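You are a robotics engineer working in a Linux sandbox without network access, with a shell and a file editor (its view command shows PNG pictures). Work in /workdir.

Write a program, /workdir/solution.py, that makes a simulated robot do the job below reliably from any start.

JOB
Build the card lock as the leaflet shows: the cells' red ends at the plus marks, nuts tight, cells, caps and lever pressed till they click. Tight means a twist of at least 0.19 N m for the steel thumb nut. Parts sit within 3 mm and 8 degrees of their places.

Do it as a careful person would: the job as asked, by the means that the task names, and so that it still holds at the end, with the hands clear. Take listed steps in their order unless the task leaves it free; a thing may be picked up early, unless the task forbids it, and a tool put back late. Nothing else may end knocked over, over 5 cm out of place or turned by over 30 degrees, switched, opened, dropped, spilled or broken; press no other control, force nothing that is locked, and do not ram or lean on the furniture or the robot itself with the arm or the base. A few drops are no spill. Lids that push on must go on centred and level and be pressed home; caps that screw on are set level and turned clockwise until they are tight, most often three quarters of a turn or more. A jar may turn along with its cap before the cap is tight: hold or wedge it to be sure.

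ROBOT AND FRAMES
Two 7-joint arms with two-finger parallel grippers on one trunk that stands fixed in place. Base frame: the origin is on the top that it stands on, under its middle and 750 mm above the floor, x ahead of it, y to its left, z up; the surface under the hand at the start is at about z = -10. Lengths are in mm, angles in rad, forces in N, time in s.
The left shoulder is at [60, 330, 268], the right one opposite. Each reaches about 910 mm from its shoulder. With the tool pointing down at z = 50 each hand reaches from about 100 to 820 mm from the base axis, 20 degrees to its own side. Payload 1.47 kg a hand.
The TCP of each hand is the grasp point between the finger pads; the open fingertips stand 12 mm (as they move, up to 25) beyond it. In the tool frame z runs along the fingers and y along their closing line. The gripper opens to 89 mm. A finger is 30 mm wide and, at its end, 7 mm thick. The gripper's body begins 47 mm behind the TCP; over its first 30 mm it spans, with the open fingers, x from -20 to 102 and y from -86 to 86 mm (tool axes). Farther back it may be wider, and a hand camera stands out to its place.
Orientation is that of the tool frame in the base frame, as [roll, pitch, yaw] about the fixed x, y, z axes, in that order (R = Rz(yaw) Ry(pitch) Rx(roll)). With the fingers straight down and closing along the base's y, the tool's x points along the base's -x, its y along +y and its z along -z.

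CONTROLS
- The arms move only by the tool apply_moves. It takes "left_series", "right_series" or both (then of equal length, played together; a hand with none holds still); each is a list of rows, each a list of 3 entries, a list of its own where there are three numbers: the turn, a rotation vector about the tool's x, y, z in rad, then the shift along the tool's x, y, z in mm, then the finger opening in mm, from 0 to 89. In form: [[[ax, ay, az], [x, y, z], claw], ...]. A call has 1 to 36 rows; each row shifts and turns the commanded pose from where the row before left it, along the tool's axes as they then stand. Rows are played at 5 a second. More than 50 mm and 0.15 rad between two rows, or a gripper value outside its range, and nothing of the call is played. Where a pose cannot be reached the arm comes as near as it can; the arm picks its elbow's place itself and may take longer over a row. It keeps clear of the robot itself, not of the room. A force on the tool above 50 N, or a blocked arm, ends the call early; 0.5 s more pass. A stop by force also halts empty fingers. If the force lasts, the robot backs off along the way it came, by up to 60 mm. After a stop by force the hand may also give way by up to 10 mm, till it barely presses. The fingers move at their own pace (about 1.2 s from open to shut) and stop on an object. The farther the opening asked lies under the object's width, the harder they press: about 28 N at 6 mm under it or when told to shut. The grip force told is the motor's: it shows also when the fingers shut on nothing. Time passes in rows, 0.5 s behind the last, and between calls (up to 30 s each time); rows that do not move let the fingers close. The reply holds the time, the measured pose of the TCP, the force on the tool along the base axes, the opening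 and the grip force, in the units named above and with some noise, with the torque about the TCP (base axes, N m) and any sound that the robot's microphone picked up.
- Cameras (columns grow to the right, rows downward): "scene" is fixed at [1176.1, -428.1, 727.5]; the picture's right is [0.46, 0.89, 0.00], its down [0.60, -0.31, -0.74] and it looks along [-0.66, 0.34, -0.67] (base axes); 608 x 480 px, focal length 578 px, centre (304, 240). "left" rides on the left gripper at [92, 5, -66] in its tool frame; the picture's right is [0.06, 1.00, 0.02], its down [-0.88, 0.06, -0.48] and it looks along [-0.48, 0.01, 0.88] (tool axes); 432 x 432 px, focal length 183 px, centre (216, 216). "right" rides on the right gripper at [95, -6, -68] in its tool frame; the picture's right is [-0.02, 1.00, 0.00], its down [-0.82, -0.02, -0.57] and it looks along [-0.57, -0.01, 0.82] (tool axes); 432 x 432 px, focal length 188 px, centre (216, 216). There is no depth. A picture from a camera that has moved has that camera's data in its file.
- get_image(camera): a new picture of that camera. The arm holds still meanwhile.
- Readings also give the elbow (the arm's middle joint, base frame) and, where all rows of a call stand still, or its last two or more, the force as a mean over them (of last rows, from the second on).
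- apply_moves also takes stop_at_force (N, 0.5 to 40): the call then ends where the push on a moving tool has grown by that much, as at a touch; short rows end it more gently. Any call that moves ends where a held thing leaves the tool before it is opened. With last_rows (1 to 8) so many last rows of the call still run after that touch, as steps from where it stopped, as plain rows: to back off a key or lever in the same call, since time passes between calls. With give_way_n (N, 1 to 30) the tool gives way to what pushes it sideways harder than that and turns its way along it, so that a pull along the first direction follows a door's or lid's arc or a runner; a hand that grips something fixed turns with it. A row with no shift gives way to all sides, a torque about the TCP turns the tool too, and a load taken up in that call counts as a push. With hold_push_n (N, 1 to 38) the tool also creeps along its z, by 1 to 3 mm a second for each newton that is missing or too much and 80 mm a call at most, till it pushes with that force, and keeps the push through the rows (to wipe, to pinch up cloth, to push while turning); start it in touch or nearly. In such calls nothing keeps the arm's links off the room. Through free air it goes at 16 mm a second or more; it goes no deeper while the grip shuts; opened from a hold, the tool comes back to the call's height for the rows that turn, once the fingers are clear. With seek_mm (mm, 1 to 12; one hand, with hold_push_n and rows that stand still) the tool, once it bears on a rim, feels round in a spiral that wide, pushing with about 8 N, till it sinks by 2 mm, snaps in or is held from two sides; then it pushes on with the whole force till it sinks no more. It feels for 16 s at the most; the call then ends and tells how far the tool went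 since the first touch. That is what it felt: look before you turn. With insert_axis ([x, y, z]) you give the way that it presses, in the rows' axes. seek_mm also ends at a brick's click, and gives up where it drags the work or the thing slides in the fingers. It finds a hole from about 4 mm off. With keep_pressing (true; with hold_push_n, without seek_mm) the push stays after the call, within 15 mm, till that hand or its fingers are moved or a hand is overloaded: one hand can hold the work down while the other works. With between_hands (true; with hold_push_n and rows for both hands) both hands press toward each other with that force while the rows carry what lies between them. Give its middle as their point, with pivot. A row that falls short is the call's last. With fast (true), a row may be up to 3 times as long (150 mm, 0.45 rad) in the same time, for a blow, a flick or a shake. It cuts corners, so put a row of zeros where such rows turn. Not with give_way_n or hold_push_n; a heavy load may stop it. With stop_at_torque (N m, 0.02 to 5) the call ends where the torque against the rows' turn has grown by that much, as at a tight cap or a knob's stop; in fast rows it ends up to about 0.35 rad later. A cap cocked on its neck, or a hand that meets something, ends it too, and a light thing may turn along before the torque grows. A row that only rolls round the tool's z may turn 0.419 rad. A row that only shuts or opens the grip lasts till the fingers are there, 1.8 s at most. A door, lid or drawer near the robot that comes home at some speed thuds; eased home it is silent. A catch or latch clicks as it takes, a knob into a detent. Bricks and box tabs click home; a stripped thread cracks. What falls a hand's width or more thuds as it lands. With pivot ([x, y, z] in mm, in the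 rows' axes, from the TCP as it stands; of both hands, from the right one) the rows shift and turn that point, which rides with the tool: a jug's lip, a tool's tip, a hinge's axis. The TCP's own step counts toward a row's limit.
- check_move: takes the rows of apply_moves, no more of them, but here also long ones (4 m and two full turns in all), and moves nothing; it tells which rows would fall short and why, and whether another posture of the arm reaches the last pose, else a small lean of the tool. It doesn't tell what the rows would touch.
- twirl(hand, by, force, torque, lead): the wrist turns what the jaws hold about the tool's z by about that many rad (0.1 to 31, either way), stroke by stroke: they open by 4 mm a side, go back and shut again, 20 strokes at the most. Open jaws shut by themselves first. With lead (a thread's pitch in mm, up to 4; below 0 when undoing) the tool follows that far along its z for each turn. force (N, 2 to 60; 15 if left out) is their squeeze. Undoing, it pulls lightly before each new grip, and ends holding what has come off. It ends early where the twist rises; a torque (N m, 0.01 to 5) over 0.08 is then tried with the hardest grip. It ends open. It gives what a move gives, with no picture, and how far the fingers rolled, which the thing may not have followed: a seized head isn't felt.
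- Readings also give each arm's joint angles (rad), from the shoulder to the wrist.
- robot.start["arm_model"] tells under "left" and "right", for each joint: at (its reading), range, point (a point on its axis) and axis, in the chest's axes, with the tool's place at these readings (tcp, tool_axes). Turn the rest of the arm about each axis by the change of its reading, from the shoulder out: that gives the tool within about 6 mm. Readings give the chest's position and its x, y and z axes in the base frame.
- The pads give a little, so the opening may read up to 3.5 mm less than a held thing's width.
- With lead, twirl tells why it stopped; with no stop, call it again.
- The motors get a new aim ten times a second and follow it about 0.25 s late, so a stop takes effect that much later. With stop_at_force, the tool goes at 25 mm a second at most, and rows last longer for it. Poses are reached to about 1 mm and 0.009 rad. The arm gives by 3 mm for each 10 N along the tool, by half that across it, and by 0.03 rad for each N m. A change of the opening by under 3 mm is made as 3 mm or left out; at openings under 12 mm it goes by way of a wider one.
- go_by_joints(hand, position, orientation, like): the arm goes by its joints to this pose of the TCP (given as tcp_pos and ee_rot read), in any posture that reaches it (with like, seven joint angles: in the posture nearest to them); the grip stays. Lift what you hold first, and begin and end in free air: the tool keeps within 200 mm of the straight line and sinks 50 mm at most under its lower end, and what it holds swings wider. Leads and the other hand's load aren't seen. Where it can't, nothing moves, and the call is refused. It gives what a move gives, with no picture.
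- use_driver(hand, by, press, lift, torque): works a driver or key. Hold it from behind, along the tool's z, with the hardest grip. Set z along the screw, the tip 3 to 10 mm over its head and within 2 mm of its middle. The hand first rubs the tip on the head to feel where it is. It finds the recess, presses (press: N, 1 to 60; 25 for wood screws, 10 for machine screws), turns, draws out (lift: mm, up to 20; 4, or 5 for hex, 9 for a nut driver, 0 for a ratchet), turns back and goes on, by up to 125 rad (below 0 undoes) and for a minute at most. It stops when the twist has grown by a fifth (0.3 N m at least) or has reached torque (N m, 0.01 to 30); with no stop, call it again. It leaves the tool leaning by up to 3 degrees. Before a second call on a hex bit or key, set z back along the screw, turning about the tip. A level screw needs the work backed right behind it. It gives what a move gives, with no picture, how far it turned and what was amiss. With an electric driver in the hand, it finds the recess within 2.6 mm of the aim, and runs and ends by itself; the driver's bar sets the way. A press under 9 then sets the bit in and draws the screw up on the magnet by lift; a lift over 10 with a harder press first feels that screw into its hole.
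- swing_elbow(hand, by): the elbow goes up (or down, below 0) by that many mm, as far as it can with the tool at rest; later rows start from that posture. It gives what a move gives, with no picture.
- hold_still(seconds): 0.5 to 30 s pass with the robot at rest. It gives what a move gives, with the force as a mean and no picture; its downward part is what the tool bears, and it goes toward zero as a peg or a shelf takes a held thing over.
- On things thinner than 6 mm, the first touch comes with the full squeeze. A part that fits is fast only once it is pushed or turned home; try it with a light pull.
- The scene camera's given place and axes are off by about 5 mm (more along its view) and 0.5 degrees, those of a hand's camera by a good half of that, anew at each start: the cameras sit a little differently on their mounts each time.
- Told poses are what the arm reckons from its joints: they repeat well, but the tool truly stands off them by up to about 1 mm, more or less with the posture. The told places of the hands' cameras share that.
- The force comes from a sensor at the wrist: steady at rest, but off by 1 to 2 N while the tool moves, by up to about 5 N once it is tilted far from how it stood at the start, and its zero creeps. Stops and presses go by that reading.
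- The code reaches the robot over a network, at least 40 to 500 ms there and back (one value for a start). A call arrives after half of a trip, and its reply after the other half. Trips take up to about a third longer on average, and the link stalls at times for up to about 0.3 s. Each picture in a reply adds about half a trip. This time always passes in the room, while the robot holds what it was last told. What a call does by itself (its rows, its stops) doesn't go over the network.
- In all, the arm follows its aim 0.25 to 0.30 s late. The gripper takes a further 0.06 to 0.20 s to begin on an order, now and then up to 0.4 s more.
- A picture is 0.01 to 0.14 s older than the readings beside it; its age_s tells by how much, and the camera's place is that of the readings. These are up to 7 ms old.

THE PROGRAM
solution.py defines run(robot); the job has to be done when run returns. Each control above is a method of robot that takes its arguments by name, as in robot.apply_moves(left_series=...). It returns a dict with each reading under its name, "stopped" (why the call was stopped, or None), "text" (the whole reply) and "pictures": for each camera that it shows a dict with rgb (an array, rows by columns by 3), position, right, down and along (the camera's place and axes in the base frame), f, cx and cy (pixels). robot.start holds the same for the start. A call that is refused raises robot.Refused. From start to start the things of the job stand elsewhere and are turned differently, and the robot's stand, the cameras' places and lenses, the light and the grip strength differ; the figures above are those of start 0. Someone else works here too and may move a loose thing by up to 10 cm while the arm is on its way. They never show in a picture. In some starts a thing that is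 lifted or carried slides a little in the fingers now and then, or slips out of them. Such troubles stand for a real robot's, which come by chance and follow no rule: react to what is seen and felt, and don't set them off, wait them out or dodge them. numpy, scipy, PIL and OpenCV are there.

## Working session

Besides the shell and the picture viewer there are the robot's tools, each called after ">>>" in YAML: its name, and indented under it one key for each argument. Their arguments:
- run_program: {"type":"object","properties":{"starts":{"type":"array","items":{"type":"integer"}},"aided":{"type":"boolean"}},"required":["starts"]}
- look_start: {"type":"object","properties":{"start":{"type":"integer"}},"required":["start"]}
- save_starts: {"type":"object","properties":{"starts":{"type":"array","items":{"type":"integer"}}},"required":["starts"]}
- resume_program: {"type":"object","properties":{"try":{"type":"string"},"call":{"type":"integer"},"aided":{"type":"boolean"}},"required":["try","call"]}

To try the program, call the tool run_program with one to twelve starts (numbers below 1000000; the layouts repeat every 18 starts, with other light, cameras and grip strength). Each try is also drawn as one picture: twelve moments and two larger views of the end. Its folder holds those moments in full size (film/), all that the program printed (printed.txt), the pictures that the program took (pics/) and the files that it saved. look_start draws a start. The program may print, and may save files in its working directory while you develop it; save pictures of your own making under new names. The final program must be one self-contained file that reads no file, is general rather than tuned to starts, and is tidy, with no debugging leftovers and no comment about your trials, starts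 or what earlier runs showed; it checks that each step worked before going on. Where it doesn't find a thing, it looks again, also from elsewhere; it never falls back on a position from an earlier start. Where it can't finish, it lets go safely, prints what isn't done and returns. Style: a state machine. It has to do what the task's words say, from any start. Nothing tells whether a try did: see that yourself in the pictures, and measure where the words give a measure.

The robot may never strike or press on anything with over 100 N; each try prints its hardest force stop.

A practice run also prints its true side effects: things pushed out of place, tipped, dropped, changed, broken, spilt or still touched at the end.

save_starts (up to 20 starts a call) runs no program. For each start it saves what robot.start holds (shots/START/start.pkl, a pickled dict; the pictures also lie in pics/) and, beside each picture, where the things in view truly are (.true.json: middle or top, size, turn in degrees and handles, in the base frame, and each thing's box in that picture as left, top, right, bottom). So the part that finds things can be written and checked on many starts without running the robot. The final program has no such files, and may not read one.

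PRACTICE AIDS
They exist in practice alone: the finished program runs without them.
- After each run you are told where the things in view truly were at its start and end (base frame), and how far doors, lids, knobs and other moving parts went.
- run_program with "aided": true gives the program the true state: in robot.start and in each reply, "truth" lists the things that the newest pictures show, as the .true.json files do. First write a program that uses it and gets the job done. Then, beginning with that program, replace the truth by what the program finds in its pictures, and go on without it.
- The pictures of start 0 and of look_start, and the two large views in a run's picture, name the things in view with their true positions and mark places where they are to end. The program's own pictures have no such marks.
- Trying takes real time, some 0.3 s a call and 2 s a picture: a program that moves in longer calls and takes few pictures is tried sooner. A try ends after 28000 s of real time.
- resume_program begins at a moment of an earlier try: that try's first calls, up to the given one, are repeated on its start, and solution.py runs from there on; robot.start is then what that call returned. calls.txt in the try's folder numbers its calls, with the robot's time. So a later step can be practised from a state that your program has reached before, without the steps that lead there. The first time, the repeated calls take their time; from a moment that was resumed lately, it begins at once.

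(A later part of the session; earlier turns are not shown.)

```bash
cd /workdir && ls && wc -l src/*.py && cat show.sh && ./show.sh 029_start27 '^\[' XXX 'grasp|close|Setb|TRUE' | head -80
```

```text
ba.py
crops.py
dev
mk.py
mont.py
ortho0.py
pics
runs
shots
show.sh
solution.py
src
start0
tab.py
v
   118 src/a_geom.py
   146 src/b_solid.py
   143 src/c_kit.py
   356 src/d_sight.py
   235 src/e_arm.py
   388 src/f_bench.py
   334 src/g_pilot.py
   597 src/h_job.py
  2317 total
#!/bin/bash
# show.sh RUN FROM_REGEX TO_REGEX [GREP]
f=runs/$1/log.txt; [ -f $f ] || f=runs/$1/printed.txt
awk "/$2/{f=1} /$3/{if(f)exit} f" $f | grep -E "${4:-.}" | sed -E 's/stopped in row [0-9]+ \((left|right) hand\)/stop/; s/the (left|right) tool went since the first touch//; s/; the commanded pose.*//; s/it sank and bears again, or is held from two sides/SANK/' | tr -s ' ' | sed 's/\[ /[/g; s/ \]/]/g' | cut -c1-250
 close 61 lens [94.8 -38.4 3.7] z [-0.01 0. 1.] <m0.58 e0.57 p0.95 s1.00> err [-0.2 -0.4 -0.3] tilt 180 yaw 55.0
[882 t1827 cpu3 v5] choose_grasp lens
 grasp 2 left 4.09 tilt 0.15/0.83 [4.86 0. 8.38] 15 18 8
 pregrasp [0.03 -0.36 -0.03] <m0.49 e0.49 p0.95 s0.96>
 TRUE-SLIDE 905 apply_moves [-5.1 -0.4 23.8] -> [-1.1 -0.4 31.2] 23.10
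 close 58 lens [293.2 9.3 16.] z [-0.01 -0. 1.] <m0.55 e0.54 p0.98 s1.00> err [0.2 -0.7 -0.] tilt 180 yaw 130.0
[919 t1891 cpu7 v11] choose_grasp lens
 grasp 2 right 3.95 tilt 0.16/0.83 [4.78 0. 8.88] 15 18 8
 pregrasp [-0. 0.39 -0.05] <m0.49 e0.49 p0.94 s0.95>
 TRUE-SLIDE 942 apply_moves [-4.7 -0. 23.3] -> [2.1 3.3 33.7] 23.10
 close 59 lens [295.3 -4.3 15.3] z [0.01 -0. 1.] <m0.56 e0.55 p0.94 s0.99> err [0.3 0.7 -0.7] tilt 180 yaw 1.0
[955 t1956 cpu19 v17] choose_grasp lens
 grasp 2 right 4.03 tilt 0.15/0.83 [4.86 0. 8.38] 15 18 8
 pregrasp [0.09 -0.15 0.03] <m0.43 e0.43 p0.95 s0.95>
 TRUE-SLIDE 972 apply_moves [-5.8 0.2 23.3] -> [-0.5 -2.6 33.5] 24.10
 close 60 lens [295.9 1.8 15.3] z [-0.01 0. 1.] <m0.57 e0.57 p0.95 s0.99> err [-0.1 0.8 -0.7] tilt 180 yaw -150.0
[985 t2008 cpu28 v23] choose_grasp lens
 grasp 2 right 4.14 tilt 0.63/0.36 [-6.99 0. 1.41] 15 18 8
 pregrasp [-0.02 -0.14 0.05] <m0.39 e0.39 p0.79 s0.98>
 TRUE-SLIDE 1003 apply_moves [8.5 1. 24.2] -> [19.4 -0.8 30.3] 22.80
 close 63 lens [275.5 3.3 15.3] z [-0.01 -0.01 1.] <m0.60 e0.59 p0.96 s1.00> err [0.5 0.3 -0.7] tilt 180 yaw -57.0
[1015 t2068 cpu39 v29] choose_grasp lens
 grasp 2 right 4.01 tilt 0.14/0.83 [4.86 0. 8.38] 15 18 8
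 pregrasp [0. -0.23 0.02] <m0.50 e0.51 p0.88 s0.95>
 TRUE-SLIDE 1031 apply_moves [-6.3 0.1 23.9] -> [-1.8 -0.5 31.7] 23.10
 close 58 lens [292.6 1. 15.3] z [-0.01 -0. 1.] <m0.55 e0.54 p0.97 s1.00> err [-0.4 0. -0.7] tilt 180 yaw -132.0
[1044 t2117 cpu50 v35] choose_grasp lens
 grasp 2 right 4.03 tilt 0.16/0.83 [4.86 0. 8.38] 15 18 8
 pregrasp [0.04 -0.01 0.01] <m0.40 e0.40 p0.92 s0.95>
 TRUE-SLIDE 1058 apply_moves [-4. 0.1 22.7] -> [1. -0.5 91.5] 0.00
Setback: the right hand did not arrive: stop: the held thing left the tool
 close -12 lens [302.9 -9.8 16.1] z [0.02 -0.61 0.79] <m-0.17 e0.04 p0.00 s0.96> err [-30.1 12.2 0.1] tilt 180 yaw 116.0
 close 60 lens [333.2 -21.4 15.] z [-0.01 0.01 1.] <m0.55 e0.54 p0.94 s0.99> err [0.2 0.6 -1.] tilt 180 yaw 116.0
 close 59 lens [333.1 -21.4 15.2] z [-0.01 0. 1.] <m0.54 e0.53 p0.95 s1.00> err [0.1 0.6 -0.8] tilt 180 yaw 116.0
[1080 t2173 cpu62 v43] choose_grasp lens
 grasp 2 right 4.62 tilt 0.02/0.99 [9. 0. 9.61] 15 18 8
 pregrasp [0.17 -0.18 0.02] <m0.44 e0.44 p0.96 s0.94>
 TRUE-SLIDE 1097 apply_moves [-10.1 -0.5 20.] -> [-6.4 -1.2 31.] 24.10
 close 62 lens [294.8 -0.3 15.3] z [-0.01 0. 1.] <m0.57 e0.56 p0.94 s1.00> err [-0.2 -0.3 -0.7] tilt 180 yaw -95.0
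[1112 t2224 cpu66 v49] choose_grasp lens
 grasp 2 right 4.32 tilt 0.63/0.36 [-6.99 0. 1.41] 15 18 8
 pregrasp [0.18 -0.11 0.05] <m0.41 e0.41 p0.86 s0.98>
 TRUE-SLIDE 1129 apply_moves [8.1 0.7 24.7] -> [15.7 -1.3 29.8] 24.10
 close 65 lens [277.9 3.6 15.2] z [0. 0. 1.] <m0.60 e0.59 p0.96 s0.99> err [-0.1 0.6 -0.8] tilt 180 yaw -13.0
[1141 t2281 cpu75 v55] choose_grasp lens
 grasp 2 right 4.31 tilt 0.63/0.36 [-6.99 0. 1.41] 15 18 8
 pregrasp [0.11 -0.18 0.07] <m0.43 e0.42 p0.91 s0.98>
 TRUE-SLIDE 1157 apply_moves [8. 0.5 25.4] -> [22.2 -2.5 32.9] 24.10
 close 65 lens [271.4 3.5 15.] z [-0.01 0. 1.] <m0.60 e0.59 p0.93 s1.00> err [0.4 0.5 -1.] tilt 180 yaw 78.0
[1169 t2336 cpu86 v61] choose_grasp lens
 grasp 2 right 4.31 tilt 0.63/0.36 [-6.99 0. 1.41] 15 18 8
 pregrasp [-0.09 -0.16 0.07] <m0.43 e0.43 p0.88 s0.98>
 TRUE-SLIDE 1185 apply_moves [8. 0.4 25.2] -> [14.6 0.4 29.7] 24.10
 close 64 lens [279.1 5.8 15.3] z [-0.01 0. 1.] <m0.59 e0.58 p0.97 s0.99> err [0.1 -0.2 -0.7] tilt 180 yaw -168.0
[1197 t2392 cpu95 v67] choose_grasp lens
 grasp 2 right 4.32 tilt 0.63/0.36 [-6.99 0. 1.41] 15 18 8
 pregrasp [0.13 -0.17 0.06] <m0.40 e0.40 p0.92 s0.97>
 TRUE-SLIDE 1213 apply_moves [8.5 1. 24.5] -> [18.2 0. 30.3] 23.10
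 close 64 lens [274.5 5.4 15.2] z [0. 0.01 1.] <m0.59 e0.59 p0.95 s1.00> err [-0.5 0.4 -0.8] tilt 180 yaw -78.0
[1225 t2447 cpu106 v73] choose_grasp lens
 grasp 2 left 4.31 tilt 0.62/0.36 [-6.99 0. 1.41] 15 18 8
 pregrasp [0.41 0.29 0.09] <m0.44 e0.43 p0.93 s0.99>
 TRUE-SLIDE 1247 apply_moves [8.9 -0. 23.5] -> [18.1 -0.9 30.2] 23.10
 close 65 lens [275.7 3.5 16.2] z [-0.01 -0.01 1.] <m0.60 e0.59 p0.98 s1.00> err [0.7 -0.5 0.2] tilt 180 yaw 169.0
[1260 t2516 cpu116 v79] choose_grasp lens
 grasp 2 right 4.29 tilt 0.62/0.36 [-6.99 0. 1.41] 15 18 8
 pregrasp [-0.04 0.37 -0.11] <m0.42 e0.42 p0.86 s0.96>
 TRUE-SLIDE 1283 apply_moves [10.4 0.6 24.6] -> [19.4 -3. 33.5] 23.10
 close 64 lens [272.6 1.1 15.1] z [-0.01 0. 1.] <m0.59 e0.58 p0.93 s1.00> err [-0.4 0.1 -0.9] tilt 180 yaw -76.0
[1295 t2593 cpu129 v85] choose_grasp lens
 grasp 2 right 4.32 tilt 0.63/0.36 [-6.99 0. 1.41] 15 18 8
 pregrasp [0.08 -0.15 0.06] <m0.46 e0.46 p0.89 s0.97>
 TRUE-SLIDE 1311 apply_moves [8.7 0.9 24.8] -> [19.3 1.9 30.9] 23.10
 close 65 lens [274.5 6.2 15.2] z [-0.01 0.01 1.] <m0.60 e0.60 p0.92 s1.00> err [0.5 0.2 -0.8] tilt 180 yaw 6.0
[1323 t2649 cpu140 v91] choose_grasp lens
 grasp 2 left 4.31 tilt 0.62/0.36 [-6.99 0. 1.41] 15 18 8
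 pregrasp [0.21 0.3 0.11] <m0.40 e0.39 p0.91 s0.99>
 TRUE-SLIDE 1344 apply_moves [8.3 0.2 22.2] -> [15.4 2.2 29.1] 23.10
 close 59 lens [277.4 6.9 16.1] z [0. 0. 1.] <m0.54 e0.53 p0.99 s0.99> err [0.4 -1.1 0.1] tilt 180 yaw -81.0
[1357 t2717 cpu151 v97] choose_grasp lens
```

```bash
cd /workdir && cat src/h_job.py
```

```text
# ---------------------------------------------------------------------------
# The job
# ---------------------------------------------------------------------------

USUAL_SCALE = 0.96
SEARCH_ORDER = (("cover", "circuit", "cassette", "cap", "cell", "motor", "lens"), ("lever", "nut", "spindle"))
MOST_SETBACKS, MOST_STATES, MOST_HOPS, MOST_STROKES = 8, 100, 28, 40
MOST_SLIDE, SHALLOW = 3, 3
STROKE, TIGHT = 1.4, 0.27
PUSHES = (14, 22, 30, 38)

# What a part is taken up for: to be built in, to be perched on its seat for a better grasp, or to be set down.
SEAT, PERCH, STOPOVER = range(3)


def settled(part, views):
    """The part's pose, with what its outline leaves open.

    A cell is rolled so that its z points up. A lens that stands is upright if its top is plain, without the stem.
    """
    if part.kind == "cell":
        axis = part.pose[:3, 0]
        side = unit(np.cross(Z, axis))
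        return frame(axis, side, np.cross(axis, side), part.pose[:3, 3])
    if part.kind == "lens" and abs(part.pose[2, 2]) > 0.9:
        upright, flipped = sorted((part.pose, part.pose @ shift(2 * part.shape.middle) @ turn(HALF * X)), key=leaning)
        top = place(flipped, np.pad(lattice(3.5, 0.5), ((0, 0), (0, 1))))
        shades = [np.log(sample(view.rgb, view.project(top)[None]).mean(2) + 20) for view in views if view.shows(top).all()]
        return flipped if sum(shade.std() - 0.055 for shade in shades) > 0 else upright
    return part.pose


class Hunch:
    """Where a seat may lie, off from where it was seen: shifts along x and y, and turns about z."""

    def __init__(self, span):
        dice = np.random.default_rng(0)
        self.spots = dice.normal(size=(1500, 3)) * (1.5, 1.5, 0.008)
        self.spots[0] = 0
        self.metric = np.array([1, 1, span])
        self.weights = 1 / (1 + (length(self.spots[:, :2]) / 0.8) ** 2)
        self.fits = np.array([self.near(spot) for spot in self.spots])

    def near(self, spot):
        return np.exp(-(length((self.spots - spot) * self.metric) / 0.7) ** 4)

    def best_after_miss(self, spot):
        self.weights *= 1 - 0.85 * self.near(spot)
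        return self.spots[np.argmax(self.fits @ self.weights)]


class Job:
    """A state machine: each state is a method that returns the next one."""

    def __init__(self, robot):
        self.rig = Rig(robot)
        self.views = [arm.view(robot.start) for arm in self.rig.arms]
        self.bench = self.pilot = self.part = self.grasp = self.twist = None
        self.suspects = []
        self.errand = SEAT
        self.calibrated = self.tight = False
        self.tally = collections.defaultdict(collections.Counter)

    def run(self, state=None):
        state = state or self.find_chassis
        while self.steps and self.tally[self.step]["states"] < MOST_STATES and self.setbacks <= MOST_SETBACKS:
            self.tally[self.step]["states"] += 1
            enter(self, state)
            try:
                state = state()
            except (Setback, self.rig.robot.Refused) as setback:
                print(f"Setback: {setback}.")
                self.tally[self.step]["setbacks"] += 1
                state = self.recover
        self.withdraw()

    # ----- What the states share

    @property
    def steps(self):
        return [step for step in LEAFLET if not (self.bench and step in self.bench.built)]

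    @property
    def step(self):
        return self.steps[0]

    @property
    def setbacks(self):
        return self.tally[self.step]["setbacks"]

    @property
    def arm(self):
        return self.grasp.arm

    @property
    def fast(self):
        return {None: True, "click": self.rig.clicks > 0, "thread": self.tight}[self.step.fastening]

    def seats(self):
        return [self.bench.seat(self.step) @ twin for twin in twins(self.step.kind)]

    @property
    def seat_middle(self):
        return place(self.bench.seat(self.step), self.bench.shapes[self.step.kind].middle)

    def at_seat(self, part):
        off = (part.pose - self.bench.seat(self.step))[:3, 3]
        return part.kind == self.step.kind and length(off[:2]) < 10 and abs(off[2]) < self.step.rim + 3

    @property
    def goal(self):
        """The seat, turned as the grasp was chosen for."""
        return self.bench.seat(self.step) @ self.twist

    def follow_lock(self, views):
        if not self.bench.track(views):
            raise Setback("the lock is not where it was")

    # ----- Finding the things

    def set_up(self, pose, scale):
        columns = [arm.chain.shoulder[:2] for arm in self.rig.arms] + [(0, 0)]
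        self.bench = Bench(pose, scale, columns)
        self.pilot = Pilot(self.rig, self.bench)

    def overview(self, height):
        """Views that show each spot of the board, and of the table about it, twice from near by."""
        bench, views = self.bench, []
        middle = place(bench.pose, -70 * Y)
        spots = place(bench.pose, [(x, y, 15) for n, x in enumerate(range(-385, 386, 110))
                                   for y in range(-290, 151, 110)[::SIGNS[(n + self.setbacks) % 2]]])
        for arm in sorted(self.rig.arms, key=lambda arm: arm.parked):
            nearer = length(spots - arm.chain.shoulder) <= length(spots - self.rig.other(arm).chain.shoulder)
            for spot in spots[nearer & (spots[:, 0] > NEAREST_X + 40)]:
                if sum(length(view.eye - spot) < 1.45 * height for view in nearest_views(views, spot, (), 2)) < 2:
                    tries = (self.pilot.watch([arm], spot + inward * unit(middle - spot), Z, height, 0.35)
                             for inward in (40, 100, 160))
                    views += itertools.islice(filter(None, tries), 1)
        return views

    def find_chassis(self):
        if self.setbacks:
            tries = (self.pilot.watch([arm], np.array([x, share * arm.chain.shoulder[1], 0]), Z, 400 - 20 * self.setbacks)
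                     for arm in self.rig.arms for x, share in ((300, 0.2), (300, 0.8), (450, 0.8), (450, 0.2)))
            self.views = list(filter(None, tries)) or self.views
        plan = Plan(self.views, (450, 0), 450, Relief(2.0), [])
        pose = next(plan.sightings(Shape(SOLIDS["chassis"], USUAL_SCALE), RESTS["chassis"][0]), None)
        if pose is None:
            raise Setback("no chassis is seen")
        self.set_up(pose, USUAL_SCALE)
        return self.measure_chassis

    def measure_chassis(self):
        """Looks at the chassis in many postures, which also tells how the cameras and joints stand off."""
        shape, pose, views = self.bench.lock.shape, self.bench.pose, []
        middle = place(pose, PLATE_TOP * Z)
        for arm in self.rig.arms:
            heading = np.arctan2(*(middle - arm.chain.shoulder)[1::-1])
            for yaw, slant, lean in ((-0.5, 0.35, 0), (-1.8, 0, 0.4), (-3.1, 0.6, -0.3), (-4.5, 0.3, 0), (-5.7, 0, 0.4)):
                eye = middle + 200 * bearing(heading + yaw + np.pi, slant)
                attitude = turn((heading + yaw) * Z) @ DOWNWARD @ turn(lean * Y)
                if self.pilot.travel(arm, shift(eye) @ attitude @ shift(-arm.camera.mount[:3, 3])):
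                    views.append(arm.look())
        for doubt in (slack((5, 5, 6), (1e-4, 1e-4, 0.03)), slack(2, (1e-4, 1e-4, 0.01))):
            pose = anneal(shape, pose, views[::2], doubt)
        if len(views) < 4:
            raise Setback("the hands do not get over the chassis")
        self.set_up(*calibrate(pose, USUAL_SCALE, views))
        shape, scale = self.bench.lock.shape, self.bench.scale
        pose = max((self.bench.pose @ turn(yaw * Z) for yaw in fan(2)), key=lambda pose: rate(shape, pose, views).edges)
        log("chassis", pose[:3, 3], scale, len(views), rate(shape, pose, views), rate(shape, pose @ turn(HALF * Z), views))
        if rate(shape, pose, views).edges < LIKELY:
            raise Setback("the chassis is not where it seemed to be")
        self.set_up(pose, scale)
        self.views = views + self.overview(190)
        self.set_up(*calibrate(pose, scale, self.views))
        self.bench.read_plus_marks(views)
        log("chassis", self.bench.pose[:3, 3], self.bench.scale, rate(self.bench.lock.shape, self.bench.pose, views), *[arm.camera.offsets * 1000 for arm in self.rig.arms])
        self.calibrated = True
        return self.take_stock

    def survey(self):
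        bench = self.bench
        self.views = self.overview((160, 190, 140)[self.setbacks % 3])
        if not (bench.track(nearest_views(self.views, bench.lock.middle, (), 5)) or bench.refind(self.views)):
            raise Setback("the lock is not seen")
        bench.drop_strays(nearest_views(self.views, bench.lock.middle, (), 5))
        return self.take_stock

    def take_stock(self):
        """Finds the loose parts in the views, first where they were before. What is doubtful is kept as a suspect."""
        bench = self.bench
        before, bench.parts, self.part = bench.parts, [], None
        self.suspects = list(before)
        for kinds in SEARCH_ORDER:
            plan = bench.plan(self.views)
            for kind in kinds:
                hints = [part.pose for part in before if part.kind == kind]
                self.enlist(bench.refined(kind, self.views, hints), CERTAIN)
                if self.missing(kind):
                    most = 4 + self.missing(kind) + 2 * self.setbacks * (kind == self.step.kind)
                    self.enlist(bench.search(kind, plan, most, hints), LIKELY)
        if self.setbacks:
            self.suspects += bench.search(self.step.kind, bench.plan(self.views, on_top=True), 6)
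            self.suspects.append(bench.caught(self.step, nearest_views(self.views, self.seat_middle, (), 4)))
        return self.locate

    def missing(self, kind):
        return sum(step.kind == kind for step in self.steps) - sum(part.kind == kind for part in self.bench.parts)

    def enlist(self, parts, least):
        for part in parts:
            if self.missing(part.kind) and part.rating.merit > least and self.bench.vacant(part.shape, part.pose):
                self.bench.parts.append(part)
                note(self, "found", part)
            else:
                self.suspects.append(part)

    def guesses(self, least):
        """What may be the next part, the likeliest first."""
        guesses = self.bench.parts + [part for part in self.suspects if (
            part.rating.fit > LIKELY if self.at_seat(part)
            else part.rating.merit > least and self.bench.vacant(part.shape, part.pose))]
        return sorted((part for part in guesses if part.kind == self.step.kind), reverse=True,
                      key=lambda part: (part is self.part, self.at_seat(part), part.rating.merit))

    def locate(self):
        """Takes a close look at what is most likely the next part, and a second one unless it shows plainly."""
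        bench, kind, guesses = self.bench, self.step.kind, self.guesses(FAINT)
        if not guesses:
            raise Setback(f"no {kind} is seen")
        guess = guesses[0]
        bench.lose(guess)
        views = self.pilot.circle(self.pilot.nearest_arms(guess.middle), guess.middle, 120 + 0.7 * guess.shape.radius,
                                  bench.screens())
        self.suspects = [part for part in self.suspects if part.kind != kind or length(part.middle - guess.middle) > 20]
        for part, sureness in self.findings(guess, views):
            note(self, f"close {round(100 * sureness)}", part)
            moved = length(part.middle - guess.middle)
            if sureness > CERTAIN:
                confirmed = moved < 30 and (guess is self.part or part.rating.merit > PLAIN)
                bench.find(part)
                self.part, part.pose = part, settled(part, views)
                return self.judge if confirmed else self.locate
            if moved > 40 and sureness > LIKELY:
                self.suspects.append(part)
        if self.guesses(max(FAINT, LIKELY - 0.03 * self.setbacks)):
            return self.locate
        raise Setback(f"the {kind} is not where it was seen")

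    def findings(self, guess, views):
        """What close views show in the seat, near a guess, farther off and on other things, and how sure each is."""
        bench, lenience = self.bench, 0.03 + 0.02 * min(self.setbacks, 2)
        if bench.lock.shape.gap(place(inverse(bench.lock.pose), [guess.middle]))[0] < 25:
            self.follow_lock(views)
        if self.at_seat(guess):
            part = bench.caught(self.step, views)
            yield part, part.rating.fit + 0.04
        for reach, on_top in ((20, False), (130, False), (80, True)):
            plan = bench.plan(views, guess.middle, guess.shape.radius + reach, on_top)
            for part in bench.search(guess.kind, plan, 3, [guess.pose])[:1]:
                yield part, part.rating.merit + lenience - 0.03 * on_top

    def judge(self):
        """Goes on by how the part lies to its seat."""
        part, step = self.part, self.step
        off = inverse(max(self.seats(), key=lambda seat: seat[:3, 0] @ part.pose[:3, 0])) @ part.pose
        askew = leaning(off) if TWINS[step.kind] > 4 else length(rotvec(off))
        if length(off[:3, 3]) < 25: log("SEAT", part.kind, off[:3, 3], askew * 57.3, part.rating, self.fast)
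        if self.fast and max(length(off[:3, 3]) / 2.7, askew / 0.13) < (2 if step.fastening else 1):
            self.bench.build_in(part, step)
            self.rig.clicks, self.tight = 0, False
            return self.locate
        if not (self.fast or step.topples) and length(off[:2, 3]) < 3 and off[2, 3] < step.rim - 1 and askew < 0.2:
            return self.fasten
        return self.choose_grasp

    # ----- Taking a part up

    def lying(self, tips):
        """Poses in which the part, tipped in any of some ways, touches the board on a free spot."""
        part, relief = self.part, self.bench.relief(but=self.part)
        spots, room = self.bench.free_spots(part)
        stretch = np.max([np.abs(length((spots - arm.chain.shoulder)[:, :2]) - 460) for arm in self.rig.arms], axis=0)
        spot = spots[np.argmax(np.minimum(room, part.shape.radius + 40) - 0.15 * stretch)]
        poses = (shift(spot) @ turn(yaw * Z) @ turn(tip) @ shift(-part.shape.middle) for tip in tips for yaw in fan(12))
        poses = (shift((spot[2] - place(pose, part.shape.hull)[:, 2].min()) * Z) @ pose for pose in poses)
        return [pose for pose in poses if relief.headroom(place(pose, part.shape.hull), 3) > -1]

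    def stopovers(self, planner, seats):
        """Sets of poses on a free spot that bring the part nearer to being built in, the best first."""
        part = self.part
        if self.step.topples:
            poses = self.lying((QUARTER * Y, -QUARTER * Y))
            costs = [next((grasp.cost for grasp in planner.grasps(planner.source(pose), seats)), np.inf) for pose in poses]
            log(poses[0][:3, 3] if poses else 0, np.array(costs))
            for more in (0.5, 1.2, 9):
                yield [pose for pose, cost in zip(poses, costs) if cost < min(costs) + more]
< truncated lines 300-305 >
...ose)])

    def errands(self, planner):
        """What the part may be taken up for, each with its target, the best first."""
        step = self.step
        seats = planner.target(self.seats(), step.short, 0.05 if step.topples else MOST_TILT)
        yield SEAT, seats
        if step.topples:
            for yaws in ((0, 1, -1), (2, -2, 3, -3), range(12)):
                seats = planner.target([self.bench.seat(step) @ turn(yaw * WHOLE / 12 * Z) for yaw in yaws], step.snug)
                yield PERCH, seats
        yield from ((STOPOVER, planner.target(poses, 2)) for poses in self.stopovers(planner, seats) if poses)

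    def choose_grasp(self):
        part = self.part
        planner = GraspPlanner(self.pilot, part, self.setbacks)
        source = planner.source(part.pose)
        for errand, target in self.errands(planner):
            for grasp in itertools.islice(planner.grasps(source, target, exact=errand != STOPOVER), 12):
                tool = grasp.start @ grasp.tool
                log("grasp", errand, grasp.arm.side, f"{grasp.cost:.2f} tilt {tilt(tool):.2f}/{tilt(grasp.goal @ grasp.tool):.2f}", place(grasp.tool, fingertip(grasp.width) * Z), round(grasp.width), round(grasp.opening - grasp.width), round(grasp.release - grasp.width))
                if (self.pilot.travel(grasp.arm, tool @ shift(-40 * Z)) and grasp.arm.reaches(tool)
                        and grasp.arm.has_room_at(grasp.goal @ grasp.tool)):
                    self.grasp, self.errand, part.pose = grasp, errand, grasp.start
                    self.twist = turn(rotvec(inverse(self.bench.seat(self.step)) @ grasp.goal))
                    return self.pick
        raise Setback(f"there is no grasp on the {part.kind}")

    def pick(self):
        arm, part, grasp = self.arm, self.part, self.grasp
        screens = self.bench.screens(but=part)
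        view = arm.look()
        part.pose = fit(part.shape, part.pose, [view], slack((0.4, 0.4, 0.15), 0.003), screens=screens)
        log("pregrasp", (part.pose - grasp.start)[:3, 3], rate(part.shape, part.pose, [view], screens))
        if rate(part.shape, part.pose, [view], screens).edges < LIKELY:
            return self.locate
        arm.grip(grasp.opening)
        left = arm.feel((part.pose @ grasp.tool - arm.aim)[:3, 3], 5, step=3)
        if left > 3:
            raise Setback(f"the fingers met something on their way to the {part.kind}")
        arm.grip(0)
        log("left", left, "width", arm.width - grasp.width, arm.reading("grip_force"), arm.reading("ft_force"))
        if not -4.5 < arm.width - grasp.width < 3:
            raise Setback(f"the fingers missed the {part.kind}")
        miss = inverse(arm.pose) @ part.pose @ grasp.tool
        grasp.tool = grasp.tool @ inverse(shift(miss[:3, 3] * (1, 0, 1)) @ turn(rotvec(miss) * Y))
        arm.load, arm.hold = part, inverse(grasp.tool)
        self.rig.clicks, self.tight = 0, False
        if self.step.topples and self.errand == SEAT and self.at_seat(part) and arm.reaches(self.goal @ grasp.tool):
            return self.straighten
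        if arm.feel(20 * Z, 12, step=5) > 5:
            arm.load = None
            raise Setback(f"the {part.kind} does not come up")
        self.check_hold()
        return self.set_down if self.errand == STOPOVER else self.carry

    def holds(self):
        """Whether the part is still between the fingers. If not, it is to be sought below the hand."""
        arm = self.arm
        if arm.load:
            arm.load.pose = arm.pose @ arm.hold
            if arm.width < self.grasp.width - 5:
                fall = self.bench.relief(but=arm.load).headroom(place(arm.load.pose, arm.load.shape.hull), 0)
                arm.load.pose = shift(-fall * Z) @ arm.load.pose
                arm.load = None
        return bool(arm.load)

    def check_hold(self):
        """Looks how the part sits in the hand, where it may have slid, and gives the view."""
        arm, part = self.arm, self.part
        if not self.holds():
            raise Setback(f"the {part.kind} has left the hand")
        view = arm.look()
        kept = fit(part.shape, view.tool @ inverse(self.grasp.tool), [view], slack(0.4, 0.01, view.tool))
        sag = 0.12 if self.step.topples else 0.015
        slide = slack(0.25, (0.01, sag, 0.01), view.tool) + slack((0, 0, 3), 0)
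        slid = fit(part.shape, anneal(part.shape, shift(-2 * Z) @ kept, [view], slide), [view], slide / 9)
        merits = [rate(part.shape, pose, [view]).edges for pose in (kept, slid)]
        pixels = [view.project(place(pose, part.shape.edges)) for pose in (kept, slid)]
        part.pose = kept
        if merits[1] > merits[0] + 0.12 and length(pixels[1] - pixels[0]).mean() > 1.5:
            part.pose, self.grasp.tool = slid, inverse(slid) @ view.tool
        held(self, view, kept, slid, merits)
        arm.hold = inverse(view.tool) @ part.pose
        return view

    # ----- Bringing it to its place

    def body_at(self, goal):
        """Points on the load and the fingers when the load has a pose."""
        fingers = place(inverse(self.arm.hold), hand_points(round(self.arm.width))[0])
        return place(goal, np.vstack([self.part.shape.hull, fingers]))

    def hover(self, goal):
        height = 15 - self.bench.skyline(but=self.part).headroom(self.body_at(goal), BERTH)
        if not self.pilot.travel(self.arm, shift(height * Z) @ goal @ inverse(self.arm.hold)):
            raise Setback(f"there is no way for the {self.part.kind}")

    def let_go(self):
        arm = self.arm
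        self.part.pose = arm.pose @ arm.hold
        arm.grip(self.grasp.release)
        arm.load = None
        arm.follow(shift(1.5 * Z) @ arm.aim, shift(1.5 * Z) @ arm.aim @ shift(-35 * Z), step=9)

    def set_down(self):
        arm, goal = self.arm, self.grasp.goal
        self.hover(goal)
        self.check_hold()
        arm.feel((goal @ inverse(arm.hold) - arm.aim)[:3, 3] - 2 * Z, 3, step=2)
        self.let_go()
        return self.locate

    def carry(self):
        """Brings the load over its seat. The cover would hide the lock there, so it first stops beside it."""
        if self.part.kind == "cover":
            self.hover(self.goal @ shift(-100 * Y))
            self.follow_lock([self.check_hold()])
        goal = self.goal
        self.hover(goal)
        self.follow_lock([self.check_hold()])
        return self.insert if length((self.goal - goal)[:3, 3]) < 5 else self.carry

    def land(self, spot, level):
        """Lowers the load from a level above its seat, but off by a spot; tells how it then stands off the seat."""
        arm, goal = self.arm, self.goal
        home = shift(*spot[:2], 0) @ swing(goal, spot[2] * Z) @ inverse(arm.hold)
        start = shift(level * Z) @ home
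        arm.follow(raised(arm.aim, start[2, 3]), start, step=6)
        arm.feel(-(level + 7) * Z, 3, lean=True)
        if not self.holds():
            raise Setback(f"the {self.part.kind} has left the hand")
        off = (self.part.pose - goal)[:3, 3]
        log("land", spot * (1, 1, 57.3), "->", off, rotvec(self.part.pose @ inverse(goal)) * 57.3, arm.reading("ft_force"))
        return np.r_[off[:2], rotvec(self.part.pose @ inverse(goal))[2]], off[2]

    def insert(self):
        """Feels for the seat. A load that has slid down in the fingers meets the rim higher up than is known."""
        arm, step = self.arm, self.step
        level = 3 - self.bench.relief(but=self.part).headroom(self.body_at(self.goal), 3)
        arm.follow(shift((level + 2) * Z) @ self.goal @ inverse(arm.hold), step=10)
        self.follow_lock([self.check_hold()])
        rim, depth, held_as = step.rim * self.bench.scale, step.rim - step.snug, self.grasp.tool
        if depth < SHALLOW:
            rim = self.land(-6 * self.bench.lock.pose[:3, 0], level)[1]
        hunch, aim, bias, misses = Hunch(self.part.shape.high[0]), ORIGIN, ORIGIN, {}
        for hop in range(MOST_HOPS):
            spot, height = self.land(aim - bias, level)
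            if height < rim - 0.45 * depth:
                return self.push_home if step.topples and self.errand == SEAT else self.release
            if hop % 6 == 1 and self.check_hold() and self.grasp.tool is not held_as:
                return self.insert
            if depth < SHALLOW:
                rim += min(height - rim, 0.5) / 3
            else:
                rim = np.clip(height - 0.25 * depth, rim, step.rim + MOST_SLIDE)
            misses[height], level, bias = spot, max(height, rim) + 3, bias + 0.4 * (spot - aim)
            aim = misses.pop(min(misses)) if min(misses) < rim - 0.45 * depth else hunch.best_after_miss(spot)
        raise Setback(f"the {step.kind} does not go into its seat")

    def straighten(self):
        """Sets a part right that is perched on its seat, without taking it off."""
        self.arm.follow(shift(5 * Z) @ self.goal @ inverse(self.arm.hold), step=2)
        self.follow_lock([self.check_hold()])
        return self.push_home if self.land(ORIGIN, 5)[1] < self.step.rim / 2 else self.carry

    def release(self):
        self.let_go()
        return self.locate if self.errand == PERCH else self.fasten

    # ----- Making it fast

    def fasten(self):
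        return self.inspect if self.fast else {"click": self.press, "thread": self.tighten}[self.step.fastening]

    def stand_over(self, homes, height):
        """Brings the hand to above the first of some poses that it can, and gives that pose."""
        for home in sorted(homes, key=lambda home: rows_needed(self.arm.aim, home)):
            if self.pilot.travel(self.arm, shift(height * Z) @ home):
                return home
        raise Setback(f"the hand does not get over the {self.step.kind}")

    def push_till_click(self):
        for push in PUSHES:
            if not self.fast:
                self.arm.play(self.arm.still(10), hold_push_n=push)
                log("push", push, (self.arm.pose - self.arm.aim)[:3, 3], rotvec(self.arm.pose @ inverse(self.arm.aim)) * 57.3, self.arm.reading("ft_force"), heard(self))
        if self.fast:
            self.part.pose = self.goal

    def push_home(self):
        """Pushes the load home while the fingers still keep it straight."""
        arm = self.arm
        self.push_till_click()
        arm.grip(self.grasp.release)
        arm.load = None
        arm.back_off(40)
        return self.fasten

    def press(self):
        """Presses the part home with the shut fingers."""
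        arm, step = self.arm, self.step
        top = self.bench.seat(step) @ shift((self.part.shape.high[2] + fingertip(0)) * Z)
        home = self.stand_over([top @ turn(yaw * Z) @ DOWNWARD for yaw in fan(4)], step.rim + 12)
        arm.grip(0)
        arm.feel((home - arm.aim)[:3, 3] - 4 * Z, 3, step=2)
        log("touch", (arm.pose - home)[:3, 3], arm.reading("ft_force"))
        self.push_till_click()
        arm.back_off()
        return self.inspect

    def tighten(self):
        arm, width = self.arm, 2 * self.part.shape.high[0]
        hub = self.bench.seat(self.step) @ shift((5.5 + fingertip(width)) * Z)
        homes = [hub @ turn(yaw * Z) @ DOWNWARD @ turn(-STROKE / 2 * Z) for yaw in fan(2)]
        home = self.stand_over([home for home in homes if self.pilot.may_roll(arm, home, STROKE)], 26)
        arm.grip(width + 8)
        if arm.feel((home - arm.aim)[:3, 3], 4, step=2.5) > 3:
            raise Setback("the fingers do not get round the nut")
        for _ in range(MOST_STROKES):
            stopped = self.rig.call("twirl", hand=arm.side, by=STROKE, torque=TIGHT, lead=1.0)["stopped"]
            log("twirl", (arm.pose - home)[:3, 3], rotvec(inverse(home) @ arm.pose), arm.width - width, heard(self) if stopped else "")
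            arm.aim, arm.opening = arm.pose, width + 8
            if stopped:
                self.tight = "torque asked for" in stopped
                break
            arm.roll_to(home)
        arm.back_off()
        self.part.pose = self.goal if self.fast else self.part.pose
        return self.inspect

    def inspect(self):
        """Looks at the part where the hand has left it, and at those built in before."""
        bench, part = self.bench, self.part
        views = self.pilot.circle([self.arm], part.middle, 120 + 0.7 * part.shape.radius, count=2)
        left = inverse(bench.lock.pose) @ part.pose
        self.follow_lock(views)
        screens = bench.screens(but=part)
        part.pose = fit(part.shape, bench.lock.pose @ left, views, slack(1.5, 1.5 / part.shape.radius), screens=screens)
        part.rating = rate(part.shape, part.pose, views, screens)
        note(self, "seat0", part)
        caught = bench.caught(self.step, views, but=part)
        if caught.rating.fit > part.rating.fit + 0.06:
            part.pose, part.rating = caught.pose, caught.rating
            note(self, "seat1", part)
        if part.rating.fit < LIKELY + 0.03:
            return self.locate
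        part.pose = settled(part, () if self.fast else views)
        state = self.judge()
        if part not in bench.parts:
            bench.drop_strays(views)
        return state

    # ----- When something has gone wrong, and the end

    def recover(self):
        """Frees the hands, so that the bench can be looked over anew."""
        if self.grasp and self.holds():
            return self.put_aside
        for arm in (arm for arm in self.rig.arms if not arm.parked):
            arm.grip(max(arm.opening, arm.width + 6))
            arm.back_off()
        if not self.calibrated:
            return self.find_chassis
        if self.part in self.bench.parts:
            self.bench.shun(self.part)
            return self.locate if self.setbacks % 2 else self.survey
        return self.survey

    def put_aside(self):
        arm, grasp, relief = self.arm, self.grasp, self.bench.relief(but=self.part)
        poses = [*self.lying([tip for tip, _ in RESTS[self.part.kind][:2]]), grasp.start]
        for pose in sorted(poses, key=lambda pose: clearance(relief, pose @ inverse(arm.hold), grasp.release) < -2):
            tool = pose @ inverse(arm.hold)
            if tilt(tool) < MOST_TILT and self.pilot.travel(arm, shift(45 * Z) @ tool):
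                grasp.goal = pose
                self.set_down()
                return self.survey
        raise Setback(f"there is no place for the {self.part.kind}")

    def withdraw(self):
        """Lowers what is still held onto what lies below it, takes the hands aside and tells how things stand."""
        for arm in sorted(self.rig.arms, key=lambda arm: arm.parked) if self.pilot else ():
            with contextlib.suppress(Setback, self.rig.robot.Refused):
                if arm.load:
                    arm.feel(-arm.aim[2, 3] * Z, 3, step=4)
                    self.let_go()
                self.pilot.park(arm)
        print(f"Not done: {', '.join(step.kind for step in self.steps)}." if self.steps else "The lock is built.")


def run(robot):
    Job(robot).run()
```

```bash
cd /workdir && sed -n 292,312p src/h_job.py; cat src/c_kit.py
```

```text
        """Sets of poses on a free spot that bring the part nearer to being built in, the best first."""
        part = self.part
        if self.step.topples:
            poses = self.lying((QUARTER * Y, -QUARTER * Y))
            costs = [next((grasp.cost for grasp in planner.grasps(planner.source(pose), seats)), np.inf) for pose in poses]
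            log(poses[0][:3, 3] if poses else 0, np.array(costs))
            for more in (0.5, 1.2, 9):
                yield [pose for pose, cost in zip(poses, costs) if cost < min(costs) + more]
        else:
            yield self.lying([ORIGIN])
            for tip in (0.4, 0.8, 1.15, QUARTER, 2.15):
                if tip < leaning(part.pose) - 0.3:
                    yield self.lying([tip * sign * axis for sign in SIGNS for axis in (X, Y)])
        yield self.lying([rotvec(part.pose)])

    def errands(self, planner):
        """What the part may be taken up for, each with its target, the best first."""
        step = self.step
        seats = planner.target(self.seats(), step.short, 0.05 if step.topples else MOST_TILT)
        yield SEAT, seats
        if step.topples:
# ---------------------------------------------------------------------------
# The kit, at its nominal size
#
# The chassis' frame has its origin under the middle of the wooden base, x toward the lever's
# end and z up. Each part's frame is parallel to it once the part is built in.
# ---------------------------------------------------------------------------

SIGNS = (-1, 1)
BEDS = [(x, y) for x in (-96, -40) for y in (-13.5, 13.5)]
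STUDS = (-131, 131)
LENS_X, READER_X, MOTOR_X, SPINDLE_X = -20, 20, 63, 100
HOLDERS = {"spindle": (300, 65, 0), "lever": (210, -135, 0), "lens": (-225, -145, 0)}
TABLE_TOP, PLATE_TOP, BED_TOP, COVER_TOP = -12, 33, 35, 60


def chassis_solids():
    solids = [box((0, 0, 15), (318.5, 88.7, 30), "wood"), box((0, 0, 31.5), (281, 49.5, 3), "steel")]
    for x, y in BEDS:
        solids += [box((x, y, 33.9), (49.7, 8, 1.8), "black"), box((x + 9, y, 34.8), (8.4, 8, 0), "red")]
        solids += [box((x + 18 * a, y + 9.1 * b, 37.4), (6, 2.8, 8.8), "black") for a in SIGNS for b in SIGNS]
        solids += [box((x + 26.7 * a, y, 38.9), (1.4, 9.8, 11.8), "brass") for a in SIGNS]
    for a in SIGNS:
        solids += [rod((READER_X + 21 * a, -14 * a, 33), Z, 4.3, 4.5, "brass"),
                   rod((READER_X + 21 * a, -14 * a, 37.3), Z, 4.5, 1.9, "brass"),
                   rod((READER_X + 21 * a, 14 * a, 33), Z, 4.3, 4, "brass")]
        for x, inner in ((MOTOR_X, 17.5), (SPINDLE_X, 37.4)):
            solids += [box((x + a * (inner + 1.7) / 2, 0, 35.9), (1.7, 40.8, 5.8), "steel"),
                       box((x, 19.55 * a, 35.9), (inner + 3.4, 1.7, 5.8), "steel")]
    for x in STUDS:
        solids += [rod((x, 0, 33), Z, 23.5, 4.8, "steel"), rod((x, 0, 56.5), Z, 20.5, 2.9, "steel")]
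    return solids


def board_solids():
    """The green board that the chassis is fixed on, with its wooden holders."""
    return [box((0, -45.3, -6), (700, 330, 12), "green"), box((310, -135, 13.5), (12.2, 27.6, 27), "wood"),
            rod(HOLDERS["lever"], Z, 14, 5.2, "wood"), rod(HOLDERS["lens"], Z, 4, 12, "wood"),
            *[box((8.2, 0, 7), (4.8, 21.2, 14), "wood").moved(shift(HOLDERS["spindle"]) @ turn(yaw * Z)) for yaw in fan(4)],
            *[box((x, y + 9.8 * a, 1), (24, 4, 2), "wood") for x in (-300, -215) for y in (15, 75) for a in SIGNS]]


def rings(level, *paints):
    """Concentric prints on a level face, given from the outside in as (radius, paint)."""
    return [disc((0, 0, level), radius, paint) for radius, paint in paints]


SOLIDS = {
    "board": board_solids(),
    "chassis": chassis_solids(),
    "cell": [rod((-24.1, 0, 0), X, 34.7, 7.3, "blue"), rod((10.6, 0, 0), X, 13.5, 7.3, "red")],
    "circuit": [box((0, 0, 0.75), (54, 42, 1.5), "green"), box((0, 0, 8.75), (23.2, 23.2, 14.5), "black"),
                *rings(16, (10.6, "brass"), (6.8, "black")),
                *[disc((21 * a, -14 * a, 1.5), 2.7, "") for a in SIGNS],
                *[box((20 * a, y * a, 2.4), (8, 4, 1.8), "black") for a in SIGNS for y in (0.5, 7.5, 14.5)]],
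    "motor": [box((0, 0, 8), (15.9, 35.7, 16), "orange"), rod((0, -11.25, 16), Y, 22.5, 5.3, "steel")],
    "cassette": [box((0, 0, 8), (35.7, 35.7, 16), "brass"),
                 *rings(16, (16.06, ""), (11.86, "brass"), (9.42, ""), (7.47, "brass"), (4.3, "black"))],
    "spindle": [box((0, 0, 26), (7.8, 7.8, 52), "polished")],
    "cover": [box((0, 0, 15), (289.4, 58, 30), "bronze"),
              *[disc((x, 0, 30), radius, "black") for x, radius in
                ((STUDS[0], 3.7), (STUDS[1], 3.7), (LENS_X, 4.3), (READER_X, 12.07), (SPINDLE_X, 7.1))]],
    "nut": [rod(ORIGIN, Z, 6, 7, "steel"), rod((0, 0, 6), Z, 9, 12.9, "steel"),
            *rings(0, (3.25, "black")), *rings(15, (3.25, "black"))],
    "cap": [rod(ORIGIN, Z, 3.5, 11.3, "black"), rod((0, 0, 3.5), Z, 8.25, 19.9, "black"),
            rod((0, 0, 11.75), Z, 2.25, 19.9, "black", 18),
            *rings(14, (13.15, "steel"), (11.5, "black"), (9.15, "steel"), (7.5, "black"),
                   (5.13, "steel"), (3.47, "black"))],
    "lens": [rod(ORIGIN, Z, 3.3, 3.7, "lime"), rod((0, 0, 3.3), Z, 8.1, 8, "lime"),
             rod((0, 0, 11.4), Z, 2.6, 8, "lime", 6.1)],
    "lever": [rod(ORIGIN, Z, 45.6, 12, "steel"), rod((0, 0, 35.6), -Y, 107, 9, "steel"), *rings(0, (6, "black"))],
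}


# How each thing may lie, the likeliest first: its turn from upright, and after how much of a
# further turn about the vertical it looks the same.
WHOLE, HALF, QUARTER = 2 * np.pi, np.pi, np.pi / 2
RESTS = {
    "chassis": [(ORIGIN, WHOLE)],
    "cell": [(ORIGIN, WHOLE)],
    "circuit": [(ORIGIN, HALF), (HALF * X, HALF), (2.15 * X, WHOLE), (2.39 * Y, WHOLE)],
    "motor": [(ORIGIN, HALF), (QUARTER * Y, WHOLE), (QUARTER * X, WHOLE), (2.4 * Y, WHOLE)],
    "cassette": [(ORIGIN, QUARTER), (QUARTER * X, WHOLE), (HALF * X, QUARTER)],
    "spindle": [(ORIGIN, QUARTER), (QUARTER * X, HALF)],
    "cover": [(ORIGIN, WHOLE)],
    "nut": [(ORIGIN, 0), (HALF * X, 0), (0.75 * X, WHOLE), (QUARTER * X, WHOLE)],
    "cap": [(ORIGIN, 0), (HALF * X, 0)],
    "lens": [(ORIGIN, 0), (HALF * X, 0), (0.65 * X, WHOLE), (QUARTER * X, WHOLE)],
    "lever": [(QUARTER * Y, WHOLE), (-QUARTER * Y, WHOLE), (ORIGIN, WHOLE), (HALF * Y, WHOLE)],
}


# How many turns about its own z leave a part as it was.
TWINS = {"cell": 1, "circuit": 2, "motor": 2, "cassette": 4, "spindle": 4, "cover": 1, "nut": 16, "cap": 16,
         "lens": 16, "lever": 1}

# Where a part may be pinched: the pose and size of a box between the pads, which close along its y.
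CROSSWISE = turn(QUARTER * Z)
PINCHES = {
    "cell": [(shift(ORIGIN), (30, 14.6, 0))],
    "circuit": [(shift(10 * Z), (23.2, 23.2, 12)), (shift(10 * Z) @ CROSSWISE, (23.2, 23.2, 12)),
                (shift(0.75 * Z), (54, 42, 0))],
    "motor": [(shift(10 * Z), (15.9, 35.7, 12)), (shift(10 * Z) @ CROSSWISE, (35.7, 15.9, 12))],
    "cassette": [(shift(10 * Z), (35.7, 35.7, 12))],
    "spindle": [(shift(40 * Z), (7.8, 7.8, 24))],
    "cover": [(shift(18 * Z), (40, 58, 24))],
    "nut": [(shift(10.5 * Z), (0, 25.8, 9))],
    "cap": [(shift(7.6 * Z), (0, 39.8, 8.2))],
    "lens": [(shift(7.4 * Z), (0, 16, 8.1))],
    "lever": [(shift(30 * Z) @ CROSSWISE, (0, 24, 30)), (shift(11 * Z), (0, 24, 22)),
              *[(shift(0, -32, 35.6) @ turn(roll * Y) @ CROSSWISE, (30, 18, 0))
                for roll in (1.1, -1.1, 1.25, -1.25, 1.4, -1.4, QUARTER)]],
}


@dataclass(eq=False)
class Step:
    """A part and its seat, which may be in a host part. A part that topples is held till it is fast.

    The other lengths are heights above the seat: a part that misses it lands on the rim, one
    that finds it sinks without force till it is snug, and the hand may let go so far short.
    """
    kind: str
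    seat: tuple
    rim: float
    snug: float = 0
    short: float = 0
    fastening: str = None
    host: str = None
    topples: bool = False


LEAFLET = [*[Step("cell", (x - 0.7, y, 42.2), rim=9.9, snug=5.7, short=6, fastening="click") for x, y in BEDS],
           Step("circuit", (READER_X, 0, 37.3), rim=4.5),
           Step("motor", (MOTOR_X, 0, PLATE_TOP), rim=5.8),
           Step("cassette", (SPINDLE_X, 0, PLATE_TOP), rim=5.8),
           Step("spindle", (SPINDLE_X, 0, PLATE_TOP), rim=16, host="cassette"),
           Step("cover", (0, 0, 30), rim=8),
           *[Step("nut", (x, 0, COVER_TOP), rim=17, snug=5.5, short=5, fastening="thread") for x in STUDS],
           Step("cap", (READER_X, 0, 57), rim=3, snug=1.5, fastening="click", host="cover"),
           Step("lens", (LENS_X, 0, 57), rim=3, snug=1.5, fastening="click", host="cover"),
           Step("lever", (SPINDLE_X, 0, COVER_TOP), rim=25, snug=4, fastening="click", host="spindle", topples=True)]
```

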